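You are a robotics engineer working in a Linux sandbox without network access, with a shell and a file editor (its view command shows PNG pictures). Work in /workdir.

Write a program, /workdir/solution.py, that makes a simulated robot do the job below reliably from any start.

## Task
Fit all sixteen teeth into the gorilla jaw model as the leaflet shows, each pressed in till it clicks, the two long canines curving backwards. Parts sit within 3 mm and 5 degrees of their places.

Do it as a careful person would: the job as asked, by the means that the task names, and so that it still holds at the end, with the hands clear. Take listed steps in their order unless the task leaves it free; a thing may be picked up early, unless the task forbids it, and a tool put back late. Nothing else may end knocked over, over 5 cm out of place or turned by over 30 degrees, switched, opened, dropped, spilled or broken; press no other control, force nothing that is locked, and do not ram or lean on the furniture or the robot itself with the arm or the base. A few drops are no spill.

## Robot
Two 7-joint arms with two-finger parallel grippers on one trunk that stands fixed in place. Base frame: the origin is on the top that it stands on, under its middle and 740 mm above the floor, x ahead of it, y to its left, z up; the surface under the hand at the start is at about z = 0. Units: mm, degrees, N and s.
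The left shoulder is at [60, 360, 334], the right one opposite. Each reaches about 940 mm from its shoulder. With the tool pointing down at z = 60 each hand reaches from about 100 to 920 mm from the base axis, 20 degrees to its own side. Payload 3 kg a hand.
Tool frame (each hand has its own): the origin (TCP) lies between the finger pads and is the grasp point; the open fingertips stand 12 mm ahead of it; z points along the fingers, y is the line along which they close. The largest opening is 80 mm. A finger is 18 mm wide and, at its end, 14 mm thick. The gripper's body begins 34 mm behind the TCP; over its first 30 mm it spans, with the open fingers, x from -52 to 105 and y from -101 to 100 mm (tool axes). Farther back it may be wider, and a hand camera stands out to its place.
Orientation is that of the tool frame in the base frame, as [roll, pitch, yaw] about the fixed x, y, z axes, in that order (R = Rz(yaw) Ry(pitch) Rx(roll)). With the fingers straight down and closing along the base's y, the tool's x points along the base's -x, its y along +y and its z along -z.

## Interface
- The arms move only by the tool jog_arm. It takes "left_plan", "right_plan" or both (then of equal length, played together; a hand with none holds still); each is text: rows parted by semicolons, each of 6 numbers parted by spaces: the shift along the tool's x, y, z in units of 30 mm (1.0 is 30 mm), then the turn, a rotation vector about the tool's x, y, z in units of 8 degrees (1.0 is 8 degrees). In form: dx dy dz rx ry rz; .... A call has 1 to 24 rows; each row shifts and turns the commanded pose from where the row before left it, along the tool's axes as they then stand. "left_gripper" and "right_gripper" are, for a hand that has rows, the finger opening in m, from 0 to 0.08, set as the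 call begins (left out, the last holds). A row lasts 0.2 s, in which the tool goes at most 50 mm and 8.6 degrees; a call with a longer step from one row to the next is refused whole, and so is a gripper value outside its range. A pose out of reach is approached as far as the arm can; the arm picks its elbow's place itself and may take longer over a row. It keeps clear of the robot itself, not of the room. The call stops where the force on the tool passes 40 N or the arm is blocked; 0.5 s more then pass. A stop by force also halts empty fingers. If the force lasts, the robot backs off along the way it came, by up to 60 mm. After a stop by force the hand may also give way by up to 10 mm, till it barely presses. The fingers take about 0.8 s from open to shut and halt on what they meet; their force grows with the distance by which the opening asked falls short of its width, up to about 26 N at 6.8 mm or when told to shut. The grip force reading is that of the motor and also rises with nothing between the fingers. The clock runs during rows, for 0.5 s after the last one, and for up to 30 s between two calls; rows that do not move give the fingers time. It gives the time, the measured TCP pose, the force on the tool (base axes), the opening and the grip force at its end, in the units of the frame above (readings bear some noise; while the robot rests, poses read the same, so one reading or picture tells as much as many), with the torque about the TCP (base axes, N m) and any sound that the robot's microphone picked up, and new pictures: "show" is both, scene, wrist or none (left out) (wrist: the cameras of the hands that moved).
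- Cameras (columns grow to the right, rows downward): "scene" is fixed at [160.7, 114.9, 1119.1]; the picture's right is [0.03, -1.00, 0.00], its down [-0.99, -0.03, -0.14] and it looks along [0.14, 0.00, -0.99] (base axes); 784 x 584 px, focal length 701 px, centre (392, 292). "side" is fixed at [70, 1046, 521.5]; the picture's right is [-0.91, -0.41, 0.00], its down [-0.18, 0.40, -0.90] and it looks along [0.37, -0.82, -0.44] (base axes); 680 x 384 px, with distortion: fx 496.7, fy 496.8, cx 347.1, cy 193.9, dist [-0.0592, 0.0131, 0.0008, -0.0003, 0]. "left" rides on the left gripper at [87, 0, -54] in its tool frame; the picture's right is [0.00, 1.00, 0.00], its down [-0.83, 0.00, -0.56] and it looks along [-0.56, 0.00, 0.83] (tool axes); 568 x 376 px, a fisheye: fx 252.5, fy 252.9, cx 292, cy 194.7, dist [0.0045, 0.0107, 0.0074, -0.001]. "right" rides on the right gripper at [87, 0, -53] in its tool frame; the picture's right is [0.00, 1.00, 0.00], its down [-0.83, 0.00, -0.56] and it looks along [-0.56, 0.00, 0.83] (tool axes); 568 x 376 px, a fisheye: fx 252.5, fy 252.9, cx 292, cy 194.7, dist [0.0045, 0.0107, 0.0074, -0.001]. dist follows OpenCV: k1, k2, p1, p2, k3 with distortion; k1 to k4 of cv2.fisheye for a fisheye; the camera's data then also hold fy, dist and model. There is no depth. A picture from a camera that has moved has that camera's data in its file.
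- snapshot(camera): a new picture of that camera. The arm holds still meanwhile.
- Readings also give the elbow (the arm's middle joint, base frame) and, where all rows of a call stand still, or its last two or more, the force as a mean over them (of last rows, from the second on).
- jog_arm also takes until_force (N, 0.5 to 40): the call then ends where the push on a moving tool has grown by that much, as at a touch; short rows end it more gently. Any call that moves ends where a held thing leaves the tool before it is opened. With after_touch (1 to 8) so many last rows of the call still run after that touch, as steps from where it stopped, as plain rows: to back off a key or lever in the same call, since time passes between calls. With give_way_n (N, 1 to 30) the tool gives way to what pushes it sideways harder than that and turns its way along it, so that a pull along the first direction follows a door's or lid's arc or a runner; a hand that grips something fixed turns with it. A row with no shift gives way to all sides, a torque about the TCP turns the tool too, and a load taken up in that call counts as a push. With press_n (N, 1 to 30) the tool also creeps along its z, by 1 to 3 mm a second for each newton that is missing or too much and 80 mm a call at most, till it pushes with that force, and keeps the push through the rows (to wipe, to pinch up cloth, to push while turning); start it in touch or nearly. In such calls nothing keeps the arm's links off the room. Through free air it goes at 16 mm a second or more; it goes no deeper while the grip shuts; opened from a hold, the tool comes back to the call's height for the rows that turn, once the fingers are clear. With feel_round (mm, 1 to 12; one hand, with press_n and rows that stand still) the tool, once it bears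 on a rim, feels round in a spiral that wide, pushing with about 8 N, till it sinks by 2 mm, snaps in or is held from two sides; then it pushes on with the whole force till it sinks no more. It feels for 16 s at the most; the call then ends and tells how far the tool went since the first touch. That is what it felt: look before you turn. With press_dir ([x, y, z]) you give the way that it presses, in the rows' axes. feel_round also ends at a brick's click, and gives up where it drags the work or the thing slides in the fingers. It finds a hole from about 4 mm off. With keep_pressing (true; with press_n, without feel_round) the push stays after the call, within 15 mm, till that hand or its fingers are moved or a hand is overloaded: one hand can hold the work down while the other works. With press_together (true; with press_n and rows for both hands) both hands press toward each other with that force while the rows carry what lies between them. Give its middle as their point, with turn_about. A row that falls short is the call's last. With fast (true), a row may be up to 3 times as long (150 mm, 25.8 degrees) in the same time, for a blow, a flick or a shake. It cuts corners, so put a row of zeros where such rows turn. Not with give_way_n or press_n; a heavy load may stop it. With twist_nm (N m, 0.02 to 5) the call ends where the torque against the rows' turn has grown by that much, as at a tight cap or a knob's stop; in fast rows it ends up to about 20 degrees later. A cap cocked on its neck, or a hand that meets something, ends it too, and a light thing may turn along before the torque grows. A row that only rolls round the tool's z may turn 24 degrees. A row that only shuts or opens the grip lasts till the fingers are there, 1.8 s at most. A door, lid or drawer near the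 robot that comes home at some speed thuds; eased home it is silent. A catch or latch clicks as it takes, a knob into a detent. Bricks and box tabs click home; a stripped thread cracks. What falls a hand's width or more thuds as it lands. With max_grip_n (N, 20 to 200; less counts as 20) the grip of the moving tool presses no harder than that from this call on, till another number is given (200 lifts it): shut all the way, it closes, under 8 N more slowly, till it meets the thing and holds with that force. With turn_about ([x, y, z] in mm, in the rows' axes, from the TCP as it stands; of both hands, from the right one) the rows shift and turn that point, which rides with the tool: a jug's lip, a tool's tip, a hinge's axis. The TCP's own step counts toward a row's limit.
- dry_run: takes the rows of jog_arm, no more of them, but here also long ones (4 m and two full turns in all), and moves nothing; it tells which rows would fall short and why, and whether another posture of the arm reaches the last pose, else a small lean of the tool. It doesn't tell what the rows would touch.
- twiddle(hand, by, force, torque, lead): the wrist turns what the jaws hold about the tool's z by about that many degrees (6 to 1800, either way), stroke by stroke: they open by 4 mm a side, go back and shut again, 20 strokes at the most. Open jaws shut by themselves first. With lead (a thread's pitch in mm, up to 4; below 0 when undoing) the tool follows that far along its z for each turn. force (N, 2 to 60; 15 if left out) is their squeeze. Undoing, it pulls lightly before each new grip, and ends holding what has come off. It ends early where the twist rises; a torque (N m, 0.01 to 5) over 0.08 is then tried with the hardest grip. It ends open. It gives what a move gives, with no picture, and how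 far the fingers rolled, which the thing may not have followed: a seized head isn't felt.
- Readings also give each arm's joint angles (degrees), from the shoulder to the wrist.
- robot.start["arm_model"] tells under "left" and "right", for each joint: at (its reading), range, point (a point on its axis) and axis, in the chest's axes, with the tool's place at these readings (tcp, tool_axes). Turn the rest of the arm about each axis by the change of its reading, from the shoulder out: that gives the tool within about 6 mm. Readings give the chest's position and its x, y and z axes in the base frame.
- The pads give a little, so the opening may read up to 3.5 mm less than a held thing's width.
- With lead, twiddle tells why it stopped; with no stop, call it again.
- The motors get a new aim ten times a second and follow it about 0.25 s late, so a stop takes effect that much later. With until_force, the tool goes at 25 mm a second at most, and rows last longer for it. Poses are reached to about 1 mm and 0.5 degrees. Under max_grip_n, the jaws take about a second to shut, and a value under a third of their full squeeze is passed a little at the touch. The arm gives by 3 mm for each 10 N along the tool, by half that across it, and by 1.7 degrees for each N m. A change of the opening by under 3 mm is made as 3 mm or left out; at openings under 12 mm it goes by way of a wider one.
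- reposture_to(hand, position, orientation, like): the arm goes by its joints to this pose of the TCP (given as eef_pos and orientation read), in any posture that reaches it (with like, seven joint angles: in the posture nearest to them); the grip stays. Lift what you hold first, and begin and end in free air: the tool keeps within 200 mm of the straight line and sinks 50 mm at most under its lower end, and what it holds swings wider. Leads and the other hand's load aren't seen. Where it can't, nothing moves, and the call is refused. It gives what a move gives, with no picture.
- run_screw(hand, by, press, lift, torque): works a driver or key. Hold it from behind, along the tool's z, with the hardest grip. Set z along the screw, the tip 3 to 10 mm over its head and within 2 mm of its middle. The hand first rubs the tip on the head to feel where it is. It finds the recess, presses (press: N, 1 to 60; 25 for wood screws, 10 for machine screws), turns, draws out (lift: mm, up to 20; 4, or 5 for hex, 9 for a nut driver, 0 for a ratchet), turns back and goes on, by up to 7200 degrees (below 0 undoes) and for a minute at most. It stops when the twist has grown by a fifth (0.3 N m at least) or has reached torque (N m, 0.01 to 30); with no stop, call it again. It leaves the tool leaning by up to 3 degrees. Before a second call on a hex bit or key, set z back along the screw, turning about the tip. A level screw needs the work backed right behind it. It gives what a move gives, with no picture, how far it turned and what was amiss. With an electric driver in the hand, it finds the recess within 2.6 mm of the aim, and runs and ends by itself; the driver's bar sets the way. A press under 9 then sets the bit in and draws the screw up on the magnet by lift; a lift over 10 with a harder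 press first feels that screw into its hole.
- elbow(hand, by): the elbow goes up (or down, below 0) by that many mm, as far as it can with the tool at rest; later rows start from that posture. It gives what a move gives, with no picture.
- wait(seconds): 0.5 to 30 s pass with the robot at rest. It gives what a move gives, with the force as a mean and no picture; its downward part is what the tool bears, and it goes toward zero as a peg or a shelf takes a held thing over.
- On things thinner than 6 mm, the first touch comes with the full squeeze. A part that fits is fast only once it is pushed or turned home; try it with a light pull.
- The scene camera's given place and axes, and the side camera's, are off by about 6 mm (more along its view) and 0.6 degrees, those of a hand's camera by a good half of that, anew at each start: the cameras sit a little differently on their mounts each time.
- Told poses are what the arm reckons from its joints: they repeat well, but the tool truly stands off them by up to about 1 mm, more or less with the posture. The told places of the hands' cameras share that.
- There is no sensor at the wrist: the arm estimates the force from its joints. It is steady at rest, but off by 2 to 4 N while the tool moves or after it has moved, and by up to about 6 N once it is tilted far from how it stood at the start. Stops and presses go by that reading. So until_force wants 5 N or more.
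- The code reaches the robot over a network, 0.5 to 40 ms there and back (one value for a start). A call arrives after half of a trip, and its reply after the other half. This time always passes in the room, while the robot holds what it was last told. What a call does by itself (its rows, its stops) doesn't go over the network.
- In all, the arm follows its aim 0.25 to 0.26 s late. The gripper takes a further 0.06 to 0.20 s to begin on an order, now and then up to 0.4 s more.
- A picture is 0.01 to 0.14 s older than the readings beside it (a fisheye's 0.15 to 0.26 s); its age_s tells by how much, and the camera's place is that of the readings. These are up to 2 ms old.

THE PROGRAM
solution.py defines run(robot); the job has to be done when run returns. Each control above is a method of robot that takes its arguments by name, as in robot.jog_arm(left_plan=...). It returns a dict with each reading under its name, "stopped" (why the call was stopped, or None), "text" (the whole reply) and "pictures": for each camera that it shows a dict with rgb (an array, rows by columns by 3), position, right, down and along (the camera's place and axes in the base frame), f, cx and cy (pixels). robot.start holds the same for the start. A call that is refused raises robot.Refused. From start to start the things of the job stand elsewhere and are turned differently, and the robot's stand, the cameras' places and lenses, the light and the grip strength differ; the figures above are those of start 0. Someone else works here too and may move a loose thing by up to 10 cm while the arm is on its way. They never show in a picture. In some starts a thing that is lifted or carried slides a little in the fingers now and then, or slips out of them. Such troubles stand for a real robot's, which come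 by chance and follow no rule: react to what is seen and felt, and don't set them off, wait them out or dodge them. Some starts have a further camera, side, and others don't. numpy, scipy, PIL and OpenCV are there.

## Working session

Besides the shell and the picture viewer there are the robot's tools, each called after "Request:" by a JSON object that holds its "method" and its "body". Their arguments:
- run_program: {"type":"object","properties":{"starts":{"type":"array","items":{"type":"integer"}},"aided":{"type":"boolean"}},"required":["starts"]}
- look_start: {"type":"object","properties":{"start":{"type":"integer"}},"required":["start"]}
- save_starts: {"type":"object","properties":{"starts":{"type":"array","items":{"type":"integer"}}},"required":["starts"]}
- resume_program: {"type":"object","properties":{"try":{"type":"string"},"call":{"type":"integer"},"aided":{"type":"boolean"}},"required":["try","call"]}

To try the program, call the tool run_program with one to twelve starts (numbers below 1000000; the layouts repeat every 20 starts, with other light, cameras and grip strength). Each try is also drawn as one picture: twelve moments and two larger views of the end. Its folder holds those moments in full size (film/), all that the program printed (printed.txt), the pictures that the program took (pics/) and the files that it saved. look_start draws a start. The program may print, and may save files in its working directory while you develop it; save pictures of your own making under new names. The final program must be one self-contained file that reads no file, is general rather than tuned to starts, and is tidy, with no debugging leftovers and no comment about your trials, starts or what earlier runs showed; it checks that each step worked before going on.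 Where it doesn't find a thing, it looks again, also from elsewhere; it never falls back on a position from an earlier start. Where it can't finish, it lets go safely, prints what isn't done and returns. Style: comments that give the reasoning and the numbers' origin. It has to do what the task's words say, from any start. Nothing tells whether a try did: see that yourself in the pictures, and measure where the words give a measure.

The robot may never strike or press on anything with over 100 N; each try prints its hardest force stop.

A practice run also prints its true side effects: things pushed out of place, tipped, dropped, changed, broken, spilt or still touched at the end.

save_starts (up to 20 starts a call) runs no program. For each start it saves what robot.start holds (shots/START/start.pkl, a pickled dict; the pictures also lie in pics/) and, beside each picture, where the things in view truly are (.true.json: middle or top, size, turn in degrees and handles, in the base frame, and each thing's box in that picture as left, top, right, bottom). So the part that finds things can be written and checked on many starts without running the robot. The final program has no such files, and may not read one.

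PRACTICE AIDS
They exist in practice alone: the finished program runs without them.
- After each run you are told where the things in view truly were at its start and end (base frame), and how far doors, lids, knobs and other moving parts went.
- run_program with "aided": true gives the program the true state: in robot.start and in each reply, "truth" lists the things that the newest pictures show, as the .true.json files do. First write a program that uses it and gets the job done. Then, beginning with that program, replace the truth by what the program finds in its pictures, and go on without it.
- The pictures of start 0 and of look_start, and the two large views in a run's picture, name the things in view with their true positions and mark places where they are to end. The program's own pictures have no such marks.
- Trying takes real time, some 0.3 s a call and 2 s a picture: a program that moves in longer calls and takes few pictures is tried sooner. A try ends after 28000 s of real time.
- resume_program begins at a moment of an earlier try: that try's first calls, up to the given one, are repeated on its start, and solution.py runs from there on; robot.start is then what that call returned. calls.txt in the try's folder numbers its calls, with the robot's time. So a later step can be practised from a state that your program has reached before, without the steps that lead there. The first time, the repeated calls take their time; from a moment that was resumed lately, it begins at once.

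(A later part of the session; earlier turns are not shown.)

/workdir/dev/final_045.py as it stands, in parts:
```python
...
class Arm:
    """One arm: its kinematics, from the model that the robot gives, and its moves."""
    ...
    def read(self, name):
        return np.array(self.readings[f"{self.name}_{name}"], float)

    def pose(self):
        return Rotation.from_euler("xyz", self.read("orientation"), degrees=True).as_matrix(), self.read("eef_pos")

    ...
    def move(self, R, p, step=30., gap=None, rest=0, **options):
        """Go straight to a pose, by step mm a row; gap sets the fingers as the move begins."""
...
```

```bash
cd /workdir && sed -n 1636,1850p solution.py
```

```text
                return way[1:]
        raise Setback(f"the {arm.name} arm finds no clear way")
# ---------------------------------------------------------------- the job

TOUCH = 10.  # N; the force reading is off by up to 6 N with nothing touched


def find_held(view, guess, R, p, gap):
    """The tooth in a hand at this pose, for it may have slid or turned between the pads."""
    # In the fingers' shade a crown may look black, and its sides can't be told from the pads.
    side, view = np.array([[[-60, gap / 2 - 2, -40], [60, 60, 60]]]), copy(view)
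    view.hand, view.evidence = [(R, p, side), (R @ rz(180), p, side)], view.evidence + view.shows["dark"][..., None]
    ray = unit(guess.middle - view.p)
    axes = np.c_[ray, R[:, 1], np.cross(ray, R[:, 1])]

    def rated(start, spread):
        tooth, met = fit_tooth(view, start, spread, axes=axes, reaches=(8, 6, 4, 3, 2))
        total, mean = Sketch(view, tooth).support(view.evidence)
        slid = np.hypot(length(tooth.middle - guess.middle) / 30, length(turn_of(tooth.R @ guess.R.T)) / 60)
        return total * met * np.exp(-slid ** 2) * (mean > .2), met, tooth

    # A picture tells little of depth and pitch, so the grip is believed as long as the outline agrees with it.
    score, met, tooth = rated(guess, (.6, 1, 2, 3, 1, 2))
    if met > .75 and score > 0 and length(tooth.middle - guess.middle) < 2.5:
        return tooth
    starts = [guess, tooth]
    for roll, count in ((0, 6), (-40, 2), (40, 2)):  # taken by two corners, it rolls till its sides lie on the pads
        rolled = guess.turned(turn(roll * guess.R[:, 2]), guess.p)
        moved = [rolled.turned(turn(pitch * R[:, 1]), guess.middle).moved(np.eye(3), R @ (x, 0, z))
                 for x, z, pitch in grid(range(-12, 13, 4), range(-8, 13, 4), range(-45, 46, 15))]
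        starts += sorted(moved, key=lambda start: -Sketch(view, start).support(view.evidence)[0])[:count]
    score, met, tooth = max([(1.1 * score, met, tooth)] + [rated(start, (3, 1, 3, 3, 8, 3)) for start in starts],
                            key=lambda option: option[0])
    if score <= 0 or met < .45:
        raise Setback(f"the {guess.kind} doesn't show in the hand")
    return tooth


def squared(tooth, pads):
    """Sides that nearly face the pads are pressed flat on them, which is surer than what a picture tells."""
    twist = (bearing(pads @ tooth.R) + 45) % 90 - 45
    return tooth.turned(turn(twist * tooth.R[:, 2]), tooth.p) if abs(twist) < 8 else tooth


class Job:
    def __init__(self, robot):
        self.robot, readings = robot, dict(robot.start)
        self.arms = [Arm(robot, name, readings) for name in ("left", "right")]
        self.world = self.planner = None
        self.lost = dict.fromkeys(ORDER, 0)  # teeth that even a search of the whole table didn't turn up
        self.hints = []  # where a tooth was last seen before it went missing

    # ------------------------------------------------------------ going about

    @staticmethod
    def rise(arm):
        """To the height of travel; each time that the robot balks, 20 mm more towards the middle of the reach."""
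        (R, p), slant = arm.aim, 20 * min(arm.balks, 4)
        high = arm.above(R, p) + np.clip(arm.shoulder + (400, 0, 0) - p, -slant, slant) * (1, 1, 0)
        if length((high - p)[:2]) > 1 and p[2] < TRAVEL - HOVER:
            with suppress(Setback):  # straight out of its place first, as far as that goes
                arm.reach(R, p + HOVER * UP)
        if p[2] < TRAVEL - 1:
            arm.reach(R, high)

    def travel(self, stop):
        """Up, and over to the place above a stop; with a tooth, low if possible. The other arm waits aside."""
        for arm in sorted(self.arms, key=lambda arm: arm is stop.arm):
            goal = stop if arm is stop.arm else arm.rest
            high = arm.above(goal.R, goal.p)
            if arm.load and goal.hold and not arm.balks and (way := self.planner.low_way(arm, goal)):
                arm.reach(*way[0][1])
                for q, pose in way[1:]:
                    arm.swing(q, pose)
            elif length(arm.aim[1] - high) > 3 or length(turn_of(arm.aim[0].T @ goal.R)) > 1:
                self.rise(arm)
                *detour, last = self.planner.route(arm, goal.q)
                for q in detour:
                    arm.swing(q)
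                arm.swing(last, (goal.R, high))

    def hover(self, stop, height):
        """Come to at least this height over a stop and take a picture. Empty fingers open wide, out of the view."""
        self.travel(stop)
        arm, obstacles, p = stop.arm, self.world.obstacles(stop.tooth), stop.p + height * UP
        boxes = hand_boxes(0, stop.gap if arm.load else 80.)
        # Where they have no room for that, the hand stays higher up, or else further back.
        places = [p + more * UP - back * stop.R[:, 2] * (1, 1, 0)
                  for back in (0, 15, 30, 45) for more in np.arange(0, max(TRAVEL - p[2], 1), 10)]
        p = next((place for place in places if hand_room(obstacles, boxes, stop.R, place) > 3), places[-1])
        arm.reach(stop.R, p, gap=None if arm.load else 80., rest=3)  # a picture is up to 0.26 s old
        return arm.look()

    def look_at(self, point, arms, distance=250., azimuth=0., slope=85.):
        """A picture of a point, from as near this direction as an arm can go."""
        stops = [Stop(*looking(point, distance + back, azimuth + aside, slope - flatter),
                      abs(aside) / 15 + flatter / 8 + back / 20)
                 for aside in range(-150, 181, 30) for flatter in (0, 15, 30) for back in (0, 60)]
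        stop = self.planner.best([stop for stop in stops if stop.p[2] >= TRAVEL], arms)
        if stop is None:
            raise Setback("no arm can look there")
        return self.hover(stop, 0.)

    # ------------------------------------------------------------ seeing

    def survey(self):
        """Find the fixtures in the scene picture, then everything more exactly with the hands."""
        for arm in self.arms:  # over the leaflet, which is 260 mm high, and aside
            arm.reach(arm.aim[0], np.r_[arm.aim[1][:2], 380.])
        for arm in self.arms:
            p = PARK * (1, arm.side, 1)
            arm.swing(arm.solve(DOWN[None], p[None])[0][0], (DOWN, p))
        scene = View(self.robot.snapshot(camera="scene")["pictures"]["scene"])
        jaw = Jaw(*search(scene, Jaw, (400, 0), (280, 450), range(0, 360, 3), 4), Jaw.SOCKETS)
        # Begun at the end nearer the camera's post, the incisors leave the hand room to lean away from that.
        if length(jaw.place([1, 0, 0])) < length(jaw.p):
            jaw.holes = [replace(socket, x=-socket.x) for socket in jaw.holes]
        racks = [Rack(*search(scene, Rack, (400, jaw.p[1] + arm.side * 330), (280, 260), range(0, 180, 3), 4), [])
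                 for arm in self.arms]
        leaflet = Leaflet(*search(scene, Leaflet, (580, 0), (160, 450), range(-20, 21, 2), 5), [])
        self.world = world = World(jaw, racks, leaflet)
        world.widen(scene)
        if "side" in self.robot.start["pictures"]:
            x, y, z = self.robot.start["pictures"]["side"]["position"]
            world.furniture = np.vstack([world.furniture, post(x, y, 50, z + 40)])
        self.planner = Planner(world, self.arms)
        for arm, rack in zip(self.arms, racks):
            self.survey_side(arm, rack)
        view = self.look_at(leaflet.p, self.arms, 330, slope=70)  # teeth may lie at its foot, where every mm counts
        leaflet.yaw, leaflet.p = search(view, Leaflet, leaflet.p, (21, 21), leaflet.yaw + np.arange(-8, 9) / 2, 1.5)
        world.take_in(view)

    def survey_side(self, arm, rack):
        """Look at the jaw and a rack from all round; their rims also tell how the camera sits on the hand."""
        world, jaw = self.world, self.world.jaw
        views = [self.look_at(jaw.p + 50 * UP, [arm], 230, azimuth * arm.side, slope)
                 for azimuth, slope in ((0, 70), (-70, 60), (60, 80))]
        before = jaw.p
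        jaw.yaw, jaw.p = search(views[0], Jaw, jaw.p, (36, 36), jaw.yaw + np.arange(-4, 5), 1.5)
        arm.mount = adjust(views, [(jaw, jaw.holes)], world.solids, arm.mount)[0]
        if arm is self.arms[0]:  # the scene camera errs alike for all that it shows
            for fixture in (world.leaflet, *world.racks):
                fixture.p = fixture.p + (jaw.p - before) * (1, 1, 0)
        views.append(self.look_at(rack.p, [arm], 290))
        rack.yaw, rack.p = search(views[-1], Rack, rack.p, (36, 36), rack.yaw + np.arange(-4, 5), 1.5)
        adjust(views[-1:], [(rack, [])], world.solids)
        rack.holes = read_holes(views[-1], rack)
        # From over its corners, for a rack hides the teeth that lie against it.
        views += [self.look_at(rack.p + (x, y * arm.side, 0), [arm], 270)
                  for x, y in ((90, -130), (-70, -130), (-70, 130), (90, 130))]
        arm.mount, met = adjust(views, [(jaw, jaw.holes), (rack, rack.holes)], world.solids, arm.mount, 3., (3, 2, 2))
        if (met[:, 1] < .6 * met[:, 0]).any():
            raise Setback("the jaw or a rack isn't where it seemed to be")
        for view in views:
            world.take_in(view)

    def refresh(self, view, fixture, point):
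        """Refit a fixture to its rims near a point. False where they don't show as they should."""
        holes = [hole for hole in self.world.empty(fixture)
                 if length(fixture.local(point)[:2] - (hole.x, hole.y)) < 90]
        before = fixture.yaw, fixture.p
        for reaches in ((5, 4, 3, 2), (12, 8, 5, 4, 3, 2)):  # from very near, 3 mm make over 10 pixels
            (seen, met), = adjust([view], [(fixture, holes)], self.world.solids, loose=2., reaches=reaches)[1]
            if seen >= 8 and met >= .55 * seen:
                return True
            fixture.yaw, fixture.p = before
            if seen < 8:  # too little of it is in view to tell
                return True
        return False

    def find_again(self, fixture, arms):
        """Look for a fixture that seems to have been moved, by 10 cm at the most. True if it has been."""
        view, before = self.look_at(fixture.p + fixture.TOP * UP, arms, 330), fixture.place(fixture.BLOCKS[0])
        if not self.refresh(view, fixture, fixture.p):
            fixture.yaw, fixture.p = search(view, type(fixture), fixture.p, (130, 130),
                                            fixture.yaw + np.arange(-40, 41, 2), 2)
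            adjust([view], [(fixture, self.world.empty(fixture))], self.world.solids)
        self.world.take_in(view)
        return length(fixture.place(fixture.BLOCKS[0]) - before).max() > 4

    def follow(self, view, point, search_lost=True):
        """Keep up with the fixtures near a point: they are light, and a finger or somebody may have moved them.

        True if a hand has gone off to look for one.
        """
        lost = [fixture for fixture in self.world.fixtures
                if fixture.covers(point, 45) and not self.refresh(view, fixture, point) and search_lost]
        if any([self.find_again(fixture, self.arms) for fixture in lost]):
            raise Setback("a rack or the jaw has been moved")
        return bool(lost)

    def missing(self, kind):
        """How many teeth of a kind are neither fitted nor known to be anywhere."""
        return len(self.world.open_sockets(kind)) - sum(t.kind == kind and t.trust > .3 for t in self.world.teeth)

    def seek(self, azimuth=0.):
        """Look at all that is doubtful, where a tooth was lost, and then everywhere, till none is missing."""
        world, looked = self.world, []
        everywhere = list(grid(np.linspace(260, world.edge - 150, 3), np.arange(-600, 601, 200), [0]))
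        while any(self.missing(kind) > self.lost[kind] for kind in ORDER):
            doubtful = [t.middle for t in world.teeth if t.trust <= .3] + [s[:3] for s in world.strays]
            here = (self.hints or [world.jaw.p])[-1]
            points = [(p, 200.) for p in sorted(doubtful, key=lambda p: length(p - here))] + [
                (p, 300.) for p in self.hints[::-1] + sorted(everywhere, key=lambda p: length(p - here))]
            points = [(p, d) for p, d in points if all(length((p - q)[:2]) > 30 or d < e for q, e in looked)]
            if not points:
                break
            looked.append(points[0])
            with suppress(Setback):  # a place that can't be looked at is left out
                point, distance = points[0]
                view = self.look_at(point, self.arms, distance, azimuth)
                self.follow(view, point)
                world.take_in(view)
        self.hints, self.lost = [], {kind: max(self.missing(kind), 0) for kind in ORDER}
```

```bash
cd /workdir && sed -n 1906,2140p solution.py
```

```text
            arm.release(stop.gap)
            self.world.teeth.append(replace(tooth, trust=0.))
            raise Setback(f"the fingers missed the {tooth.kind}")

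    def bring(self, take, targets):
        """Carry the held tooth over the best target and aim there from a picture; gives the stop to go down to."""
        arm, kind = take.arm, take.tooth.kind
        stop, sought = self.planner.best(list(targets(take.hold)), [arm]), []
        for _ in range(5):
            if stop is None:
                raise Setback(f"the {kind} can't be brought anywhere as it is held")
            # With its tip 25 mm over the rim, the root doesn't hide the hole from the camera.
            view = self.hover(stop, 25 + SHAPES[kind].depth - stop.drop)
            if not arm.holding():
                raise Setback(f"the {kind} slipped out")
            R, p = arm.pose()
            held = squared(find_held(view, arm.load.hold.tooth(kind, R, p), R, p, arm.read("finger_gap")), R[:, 1])
            hold = Hold(held.R.T @ R, (p - held.p) @ held.R, take.hold.width)
            arm.load, view.hand[-1] = replace(take, hold=hold), held.solid(.5)
            away = not self.refresh(view, stop.fixture, stop.tooth.p) and stop.fixture not in sought
            if away:
                sought.append(stop.fixture)
                self.find_again(stop.fixture, [arm])
            before, stop = stop, self.planner.best(list(targets(hold)), [arm])
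            if stop and self.alike(stop, before) and not away:
                return stop
        raise Setback(f"the aim for the {kind} doesn't settle")

    @staticmethod
    def enter(stop, short):
        """Lower a root into its hole, to this much short of the stop.

        Where the tip meets the rim, it is tried nearer the camera and farther from it:
        that is the way in which a picture errs most. A tip finds its hole from 2.4 mm off.
        """
        arm, along = stop.arm, unit(stop.R[:, 0] * (1, 1, 0))
        rim = stop.p[2] - stop.drop + stop.tooth.shape.depth  # the TCP's height at which the tip is level with it
        for aside in (0, 3, -3, 6, -6):
            p = stop.p + aside * along
            arm.reach(stop.R, np.r_[p[:2], max(arm.aim[1][2], rim + 5)])
            arm.move(stop.R, p + short * UP, until_force=TOUCH)
            if not arm.holding():
                break
            if arm.pose()[1][2] < rim - 5:
                return
            arm.reach(stop.R, np.r_[p[:2], max(arm.aim[1][2], rim) + 5])
        raise Setback(f"the {stop.tooth.kind}'s root didn't find the hole")

    def leave(self, stop):
        """Let go of the tooth at a stop. It is looked at again before it is next taken."""
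        failures = stop.arm.load.tooth.failures
        stop.arm.release(stop.gap)
        self.world.teeth.append(replace(stop.tooth, trust=.5, failures=failures))

    def stand_up(self, take, targets):
        """From lying to standing in a rack."""
        self.take(take)
        stop = self.bring(take, targets)
        self.enter(stop, 0.)
        self.leave(stop)

    def fit(self, take, targets):
        """From standing to its socket."""
        self.take(take)
        stop = self.bring(take, targets)
        arm, clicks = stop.arm, stop.arm.clicks
        self.enter(stop, 3.)
        # The arm is a spring of 3 mm for each 10 N, so steps of 2 mm raise the push by 7 N each.
        # A socket takes up to 25 N, and the reading may be 6 N off.
        for _ in range(14):
            if arm.clicks > clicks or arm.read("contact_force")[2] > 32 or not arm.holding():
                break
            if arm.shift(-2 * UP, step=1.)["stopped"]:
                break
        arm.move(*arm.pose())  # take the push off before the fingers let go
        if arm.clicks == clicks:
            self.leave(stop)
            raise Setback(f"the {take.tooth.kind} didn't click")
        arm.release(stop.gap)
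        self.world.fitted.append(stop.hole)

    def shift(self, take, targets):
        """From a tight place to a clearing."""
        self.take(take)
        stop = self.planner.best(list(targets(take.hold)), [take.arm])
        if stop is None:
            raise Setback(f"no clearing is in reach of the {take.tooth.kind}")
        self.set_down(stop)

    def drag(self, stop):
        """Out of a corner, with the fingertips: slowly, and no further if it catches on something."""
        arm, tooth = stop.arm, stop.tooth
        idle = arm.read("contact_force")[2]
        if arm.move(stop.R, stop.p, until_force=TOUCH)["stopped"]:
            for _ in range(2):  # it has met the tooth early: set the push to what was meant
                arm.shift((.3 * (arm.read("contact_force")[2] - idle) - (stop.press or -1)) * UP)
        arm.shift(stop.way, step=2., until_force=1.5 * TOUCH)
        arm.shift(30 * UP)
        self.planner.strokes.append(stop)
        self.world.teeth.remove(tooth)
        for other in self.world.teeth:  # it may have pushed its neighbours: the next picture fits them anew
            if length(other.middle - tooth.middle - stop.way / 2) < 70:
                other.trust = min(other.trust, .4)
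        self.world.teeth.append(replace(tooth.moved(np.eye(3), stop.way / 2), trust=0.))
        self.seek()
        for stayed in [seen for seen in self.world.teeth if length(seen.middle - tooth.middle) < 5]:
            stayed.failures = tooth.failures
            raise Setback(f"the {tooth.kind} didn't come along")

    def set_down(self, stop):
        arm = stop.arm
        self.travel(stop)
        arm.reach(stop.R, stop.p + HOVER * UP)
        if not arm.holding():
            raise Setback("the tooth slipped out")
        arm.move(stop.R, stop.p, until_force=TOUCH)
        self.leave(stop)

    def let_go(self):
        """Put back what a hand still holds; or note where it fell."""
        for arm in [arm for arm in self.arms if arm.load]:
            arm.grip(0)  # a stop may have halted the empty fingers
            if arm.holding():
                self.set_down(arm.load)
            else:
                self.hints.append(arm.aim[1] * (1, 1, 0))
                arm.load = None

    # ------------------------------------------------------------ the whole

    def moves(self, kind):
        """Groups of moves that bring a tooth of this kind nearer its socket, the more direct ones first.

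        A move is a tooth, what gives the stops to begin it with, and what carries it out from one of them.
        """
        world, planner = self.world, self.planner

        def carry(tooth, finish, holds, targets):
            return tooth, lambda seen: planner.pairs(seen, holds, targets, self.arms), partial(finish, targets=targets)

        def clear(tooth):
            return carry(tooth, self.shift, level_holds, partial(spot_stops, planner.spots(tooth)))

        def topple(tooth):
            return carry(tooth, self.shift, partial(level_holds, leans=(30, 45)),
                         partial(topple_stops, kind, planner.clearings(tooth.p, tooth)[:40:4]))

        # First those that have fallen across the sockets, or that the fitted ones would shut in.
        urgent = [tooth for tooth in world.teeth if tooth.floor == Jaw.TOP or planner.shut_in(tooth)]
        yield [clear(tooth) for tooth in urgent]
        yield [(tooth, planner.drags, self.drag) for tooth in urgent]
        teeth = [tooth for tooth in world.teeth if tooth.kind == kind]
        yield [carry(tooth, self.fit, upright_holds, partial(planner.socket_stops, kind))
               for tooth in teeth if tooth.tilt < 30]
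        seats = planner.seats(kind)
        yield [carry(tooth, self.stand_up, upright_holds if tooth.tilt < 30 else leaning_holds,
                     partial(rack_stops, seats)) for tooth in teeth if tooth.tilt < 135]
        yield [topple(tooth) for tooth in teeth if tooth.tilt > 110]  # on its cusps or its blade
        # A tooth in a tight place is moved to a clearing; failing that, one that may be in its way.
        near = 130 if planner.daring else 60  # in the way of a hand that lies nearly flat, or just of the fingers
        others = [other for other in world.teeth if other not in teeth
                  and (other.floor or any(length(other.middle - tooth.middle) < near for tooth in teeth))]
        lying = [tooth for group in (teeth, others) for tooth in sorted(group, key=lambda tooth: tooth.failures)
                 if not tooth.planted and (seats or tooth.floor)]
        for tooth in lying:
            yield [clear(tooth)]
        for tooth in lying:
            yield [(tooth, planner.drags, self.drag)]

    def advance(self, kind):
        """Make the best move for this kind. False where there is none."""
        # A tooth that keeps failing waits till all else has been tried; so does a move with hardly any berth.
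        for patience, daring in ((4, 0.), (9, 0.), (12, 2.2)):
            self.planner.daring = daring
            for group in self.moves(kind):
                options = [(stop, plan, move) for tooth, plan, move in group
                           if tooth.failures < patience for stop in plan(tooth)]
                if options:
                    stop, plan, move = min(options, key=lambda option: option[0].cost + option[0].tooth.failures)
                    stop.tooth.failures += 1
                    move(self.approach(stop, plan))
                    self.hints, self.planner.doubt = [], 0
                    return True
        return False

    def fit_all(self, kind):
        searches = 0
        for tooth in self.world.teeth:  # being moved out of another's way doesn't count against it
            tooth.failures = 0
        for _ in range(60):
            try:
                self.let_go()
                if not self.world.open_sockets(kind):
                    self.inspect()
                    if not self.world.open_sockets(kind):
                        return
                self.seek(120. * searches)
                if not self.advance(kind):
                    searches += 1
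                    if searches == 3:
                        break
                    self.lost[kind] = 0
                    for tooth in self.world.teeth:  # nothing can be done as things seem: look afresh
                        tooth.trust *= tooth.kind != kind
            except Setback as setback:
                print(f"Beginning anew: {setback}.")
                self.planner.rethink()
        print(f"Not every {kind} could be fitted; going on with the other teeth.")

    def persist(self, step):
        """Try a step up to three times."""
        for _ in range(3):
            try:
                step()
                return True
            except Setback as setback:
                print(f"Trying again: {setback}.")
        return False

    def run(self):
        if not self.persist(self.survey):
            print("Not done: the jaw and the racks weren't found, so no tooth is fitted.")
            return
        for kind in 2 * ORDER:  # what had to be left out may be within reach once the other teeth are out of its way
            if self.world.open_sockets(kind):
                self.fit_all(kind)
        self.persist(self.let_go)
        for arm in self.arms:
            self.persist(partial(self.travel, arm.rest))
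        undone = [socket.kind for socket in self.world.jaw.holes if socket not in self.world.fitted]
        print(f"Not done: {', '.join(undone)}." if undone else "All sixteen teeth have clicked home.")


def run(robot):
    Job(robot).run()
```

```bash
cd /workdir && cat > solution.py <<'EOF'
def run(robot):
    print(robot.start["right_eef_pos"], robot.start["right_orientation"], robot.start["right_finger_gap"])
    r = robot.jog_arm(right_plan=";".join(["0 0 %.5f 0 0 0" % (2.4 / 30)] * 22), until_force=10)
    print(r["text"][:1500])
EOF
```

```text
(no output)
```

Request:
{"method": "resume_program", "body": {"try": "045_start246", "call": 82}}

```text
start 246: the program ran to its end; ended at 141 s after 1 calls; force stops 0; side effects: jaw base is still touched; picture: runs/048_start246/film.png
truly, at the start (base frame, mm): gorilla jaw model middle [423.0, 90.0, 47.0], turned -90.0 degrees; molar tooth middle [322.0, 315.0, 11.0], turned 43.0 degrees; incisor tooth middle [377.0, -47.0, 7.0], turned -26.0 degrees; canine tooth middle [267.0, 525.0, 11.0], turned 93.0 degrees; premolar tooth middle [388.0, 218.0, 10.0], turned -44.0 degrees; molar tooth middle [304.0, 404.0, 12.0], turned -139.0 degrees; incisor tooth middle [495.0, 299.0, 9.0], turned 34.0 degrees; molar tooth middle [418.0, 500.0, 12.0], turned 44.0 degrees; premolar tooth middle [290.0, 229.0, 10.0], turned 119.0 degrees; molar tooth middle [481.0, -198.0, 12.0], turned 155.0 degrees; premolar tooth middle [472.0, -285.0, 10.0], turned -121.0 degrees; incisor tooth middle [529.0, -51.0, 7.0], turned 1.0 degrees; molar tooth middle [535.0, -144.0, 11.0], turned 58.0 degrees; premolar tooth middle [527.0, -220.0, 10.0], turned -4.0 degrees; canine tooth middle [495.0, -27.0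, 11.0], turned 59.0 degrees; molar tooth middle [322.0, -158.0, 11.0], turned 83.0 degrees
truly, at the end (base frame, mm): gorilla jaw model middle [423.0, 90.0, 47.0], turned -90.0 degrees; molar tooth middle [322.0, 315.0, 11.0], turned 43.0 degrees; incisor tooth middle [377.0, -47.0, 7.0], turned -26.0 degrees; canine tooth middle [267.0, 525.0, 11.0], turned 93.0 degrees; premolar tooth middle [388.0, 218.0, 10.0], turned -44.0 degrees; molar tooth middle [304.0, 404.0, 12.0], turned -139.0 degrees; incisor tooth middle [495.0, 299.0, 9.0], turned 34.0 degrees; molar tooth middle [418.0, 500.0, 12.0], turned 44.0 degrees; premolar tooth middle [290.0, 229.0, 10.0], turned 119.0 degrees; molar tooth middle [481.0, -198.0, 12.0], turned 155.0 degrees; incisor tooth middle [505.0, -104.0, 7.0], turned -6.0 degrees; molar tooth middle [535.0, -144.0, 11.0], turned 58.0 degrees; premolar tooth middle [527.0, -220.0, 10.0], turned -4.0 degrees; canine tooth middle [465.0, -34.0, 11.0], turned 63.0 degrees; molar tooth middle [322.0, -158.0, 11.0], turned 83.0 degrees; incisor tooth middle [482.0, -140.0, 7.0], turned -132.0 degrees
[462.6, -35.5, 70.3] [179.9, -0.1, -146.3] 37.2
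time_s: 141.2
left_eef_pos: [379.9, 619.5, 329.9]
left_orientation: [180.0, -0.1, 179.8]
left_contact_force: [0.5, -0.1, 0.2]
left_moment: [-0.13, 0.09, -0.03]
left_finger_gap: 0.0
left_gripper_force: 21.7
left_joint angles: [-37.3, -23.4, -1.6, 143.3, -0.8, 60.2, -38.6]
left_elbow: [18.9, 331.9, 657.1]
right_eef_pos: [462.6, -34.8, 25.3]
right_orientation: [179.8, -0.1, -146.3]
right_contact_force: [-1.9, 1.3, 2.3]
right_moment: [-0.23, -0.2, 0.01]
right_finger_gap: 37.2
right_gripper_force: 0.5
right_joint angles: [37.3, 29.4, 1.4, 131.6, -1.6, 19.0, 6.3]
right_elbow: [240.0, -220.9, 569.1]
right joints allow a turn about the tool's z of: [160.0, -260.0]
chest position: [-0.2, 0.2, 333.9]
chest axes: [[1.0, 0.0, 0.0], [0.0, 1.0, 0.0], [0.0, 0.0, 1.0]]
stopped in row 21 (right hand): the force on the tool changed by as much as was asked; the commanded pose now lies on the row's line, as far along as the tool got
```

```bash
cd /workdir && python - <<'EOF'
src=open('dev/final_045.py').read().rsplit('def run(robot):',1)[0]
src+='''
def run(robot):
    readings = dict(robot.start)
    arm = Arm.__new__(Arm)
    arm.robot, arm.name, arm.readings, arm.clicks, arm.load, arm.balked, arm.balks = robot, "right", readings, 0, None, [], 0
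    arm.aim = arm.pose()
    R = arm.aim[0]
    for x, y, gap in ((423, 90, 0), (423, 90, 20), (350, -280, 0), (350, -280, 20), (350, -280, 37)):
        arm.move(R, np.r_[arm.aim[1][:2], 130.])
        arm.move(R, np.array([x, y, 130.]), gap=gap)
        arm.move(R, np.array([x, y, 36. if y > 0 else 22.]))
        reply = arm.move(R, np.array([x, y, 14. if y > 0 else 0.]), step=1., until_force=6)
        print(x, y, gap, arm.read("eef_pos"), arm.read("contact_force"), reply["stopped"])
    arm.move(R, np.r_[arm.aim[1][:2], 130.])
'''
open('solution.py','w').write(src)
EOF
```

```text
(no output)
```

Request:
{"method": "resume_program", "body": {"try": "045_start246", "call": 82}}

```text
start 246: the program ran to its end; ended at 172 s after 21 calls; force stops 0; side effects: none; picture: runs/049_start246/film.png
truly, at the start (base frame, mm): gorilla jaw model middle [423.0, 90.0, 47.0], turned -90.0 degrees; molar tooth middle [322.0, 315.0, 11.0], turned 43.0 degrees; incisor tooth middle [377.0, -47.0, 7.0], turned -26.0 degrees; canine tooth middle [267.0, 525.0, 11.0], turned 93.0 degrees; premolar tooth middle [388.0, 218.0, 10.0], turned -44.0 degrees; molar tooth middle [304.0, 404.0, 12.0], turned -139.0 degrees; incisor tooth middle [495.0, 299.0, 9.0], turned 34.0 degrees; molar tooth middle [418.0, 500.0, 12.0], turned 44.0 degrees; premolar tooth middle [290.0, 229.0, 10.0], turned 119.0 degrees; molar tooth middle [481.0, -198.0, 12.0], turned 155.0 degrees; premolar tooth middle [472.0, -285.0, 10.0], turned -121.0 degrees; incisor tooth middle [529.0, -51.0, 7.0], turned 1.0 degrees; molar tooth middle [535.0, -144.0, 11.0], turned 58.0 degrees; premolar tooth middle [527.0, -220.0, 10.0], turned -4.0 degrees; canine tooth middle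 [495.0, -27.0, 11.0], turned 59.0 degrees; molar tooth middle [322.0, -158.0, 11.0], turned 83.0 degrees
truly, at the end (base frame, mm): gorilla jaw model middle [423.0, 90.0, 47.0], turned -90.0 degrees; molar tooth middle [322.0, 315.0, 11.0], turned 43.0 degrees; incisor tooth middle [377.0, -47.0, 7.0], turned -26.0 degrees; canine tooth middle [267.0, 525.0, 11.0], turned 93.0 degrees; premolar tooth middle [388.0, 218.0, 10.0], turned -44.0 degrees; molar tooth middle [304.0, 404.0, 12.0], turned -139.0 degrees; incisor tooth middle [495.0, 299.0, 9.0], turned 34.0 degrees; molar tooth middle [418.0, 500.0, 12.0], turned 44.0 degrees; premolar tooth middle [290.0, 229.0, 10.0], turned 119.0 degrees; molar tooth middle [481.0, -198.0, 12.0], turned 155.0 degrees; premolar tooth middle [472.0, -285.0, 10.0], turned -121.0 degrees; incisor tooth middle [505.0, -104.0, 7.0], turned -6.0 degrees; molar tooth middle [535.0, -144.0, 11.0], turned 58.0 degrees; premolar tooth middle [527.0, -220.0, 10.0], turned -4.0 degrees; canine tooth middle [465.0, -34.0, 11.0], turned 63.0 degrees; molar tooth middle [322.0, -158.0, 11.0], turned 83.0 degrees
423 90 0 [422.1  89.9  25.4] [-3.1  2.  -0.5] stopped in row 13 (right hand): the force on the tool changed by as much as was asked; the commanded pose now lies on the row's line, as far along as the tool got
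423 90 20 [422.4  90.   34.4] [-1.8  0.2  2.2] stopped in row 5 (right hand): the force on the tool changed by as much as was asked; the commanded pose now lies on the row's line, as far along as the tool got
350 -280 0 [ 350.6 -279.3   13. ] [-2.8 -0.3 -0.5] stopped in row 12 (right hand): the force on the tool changed by as much as was asked; the commanded pose now lies on the row's line, as far along as the tool got
350 -280 20 [ 349.8 -280.5   13. ] [-1.9  2.4 -0.7] stopped in row 11 (right hand): the force on the tool changed by as much as was asked; the commanded pose now lies on the row's line, as far along as the tool got
350 -280 37 [ 349.7 -279.6   13.2] [ 1.7  2.4 -0.7] stopped in row 12 (right hand): the force on the tool changed by as much as was asked; the commanded pose now lies on the row's line, as far along as the tool got
```

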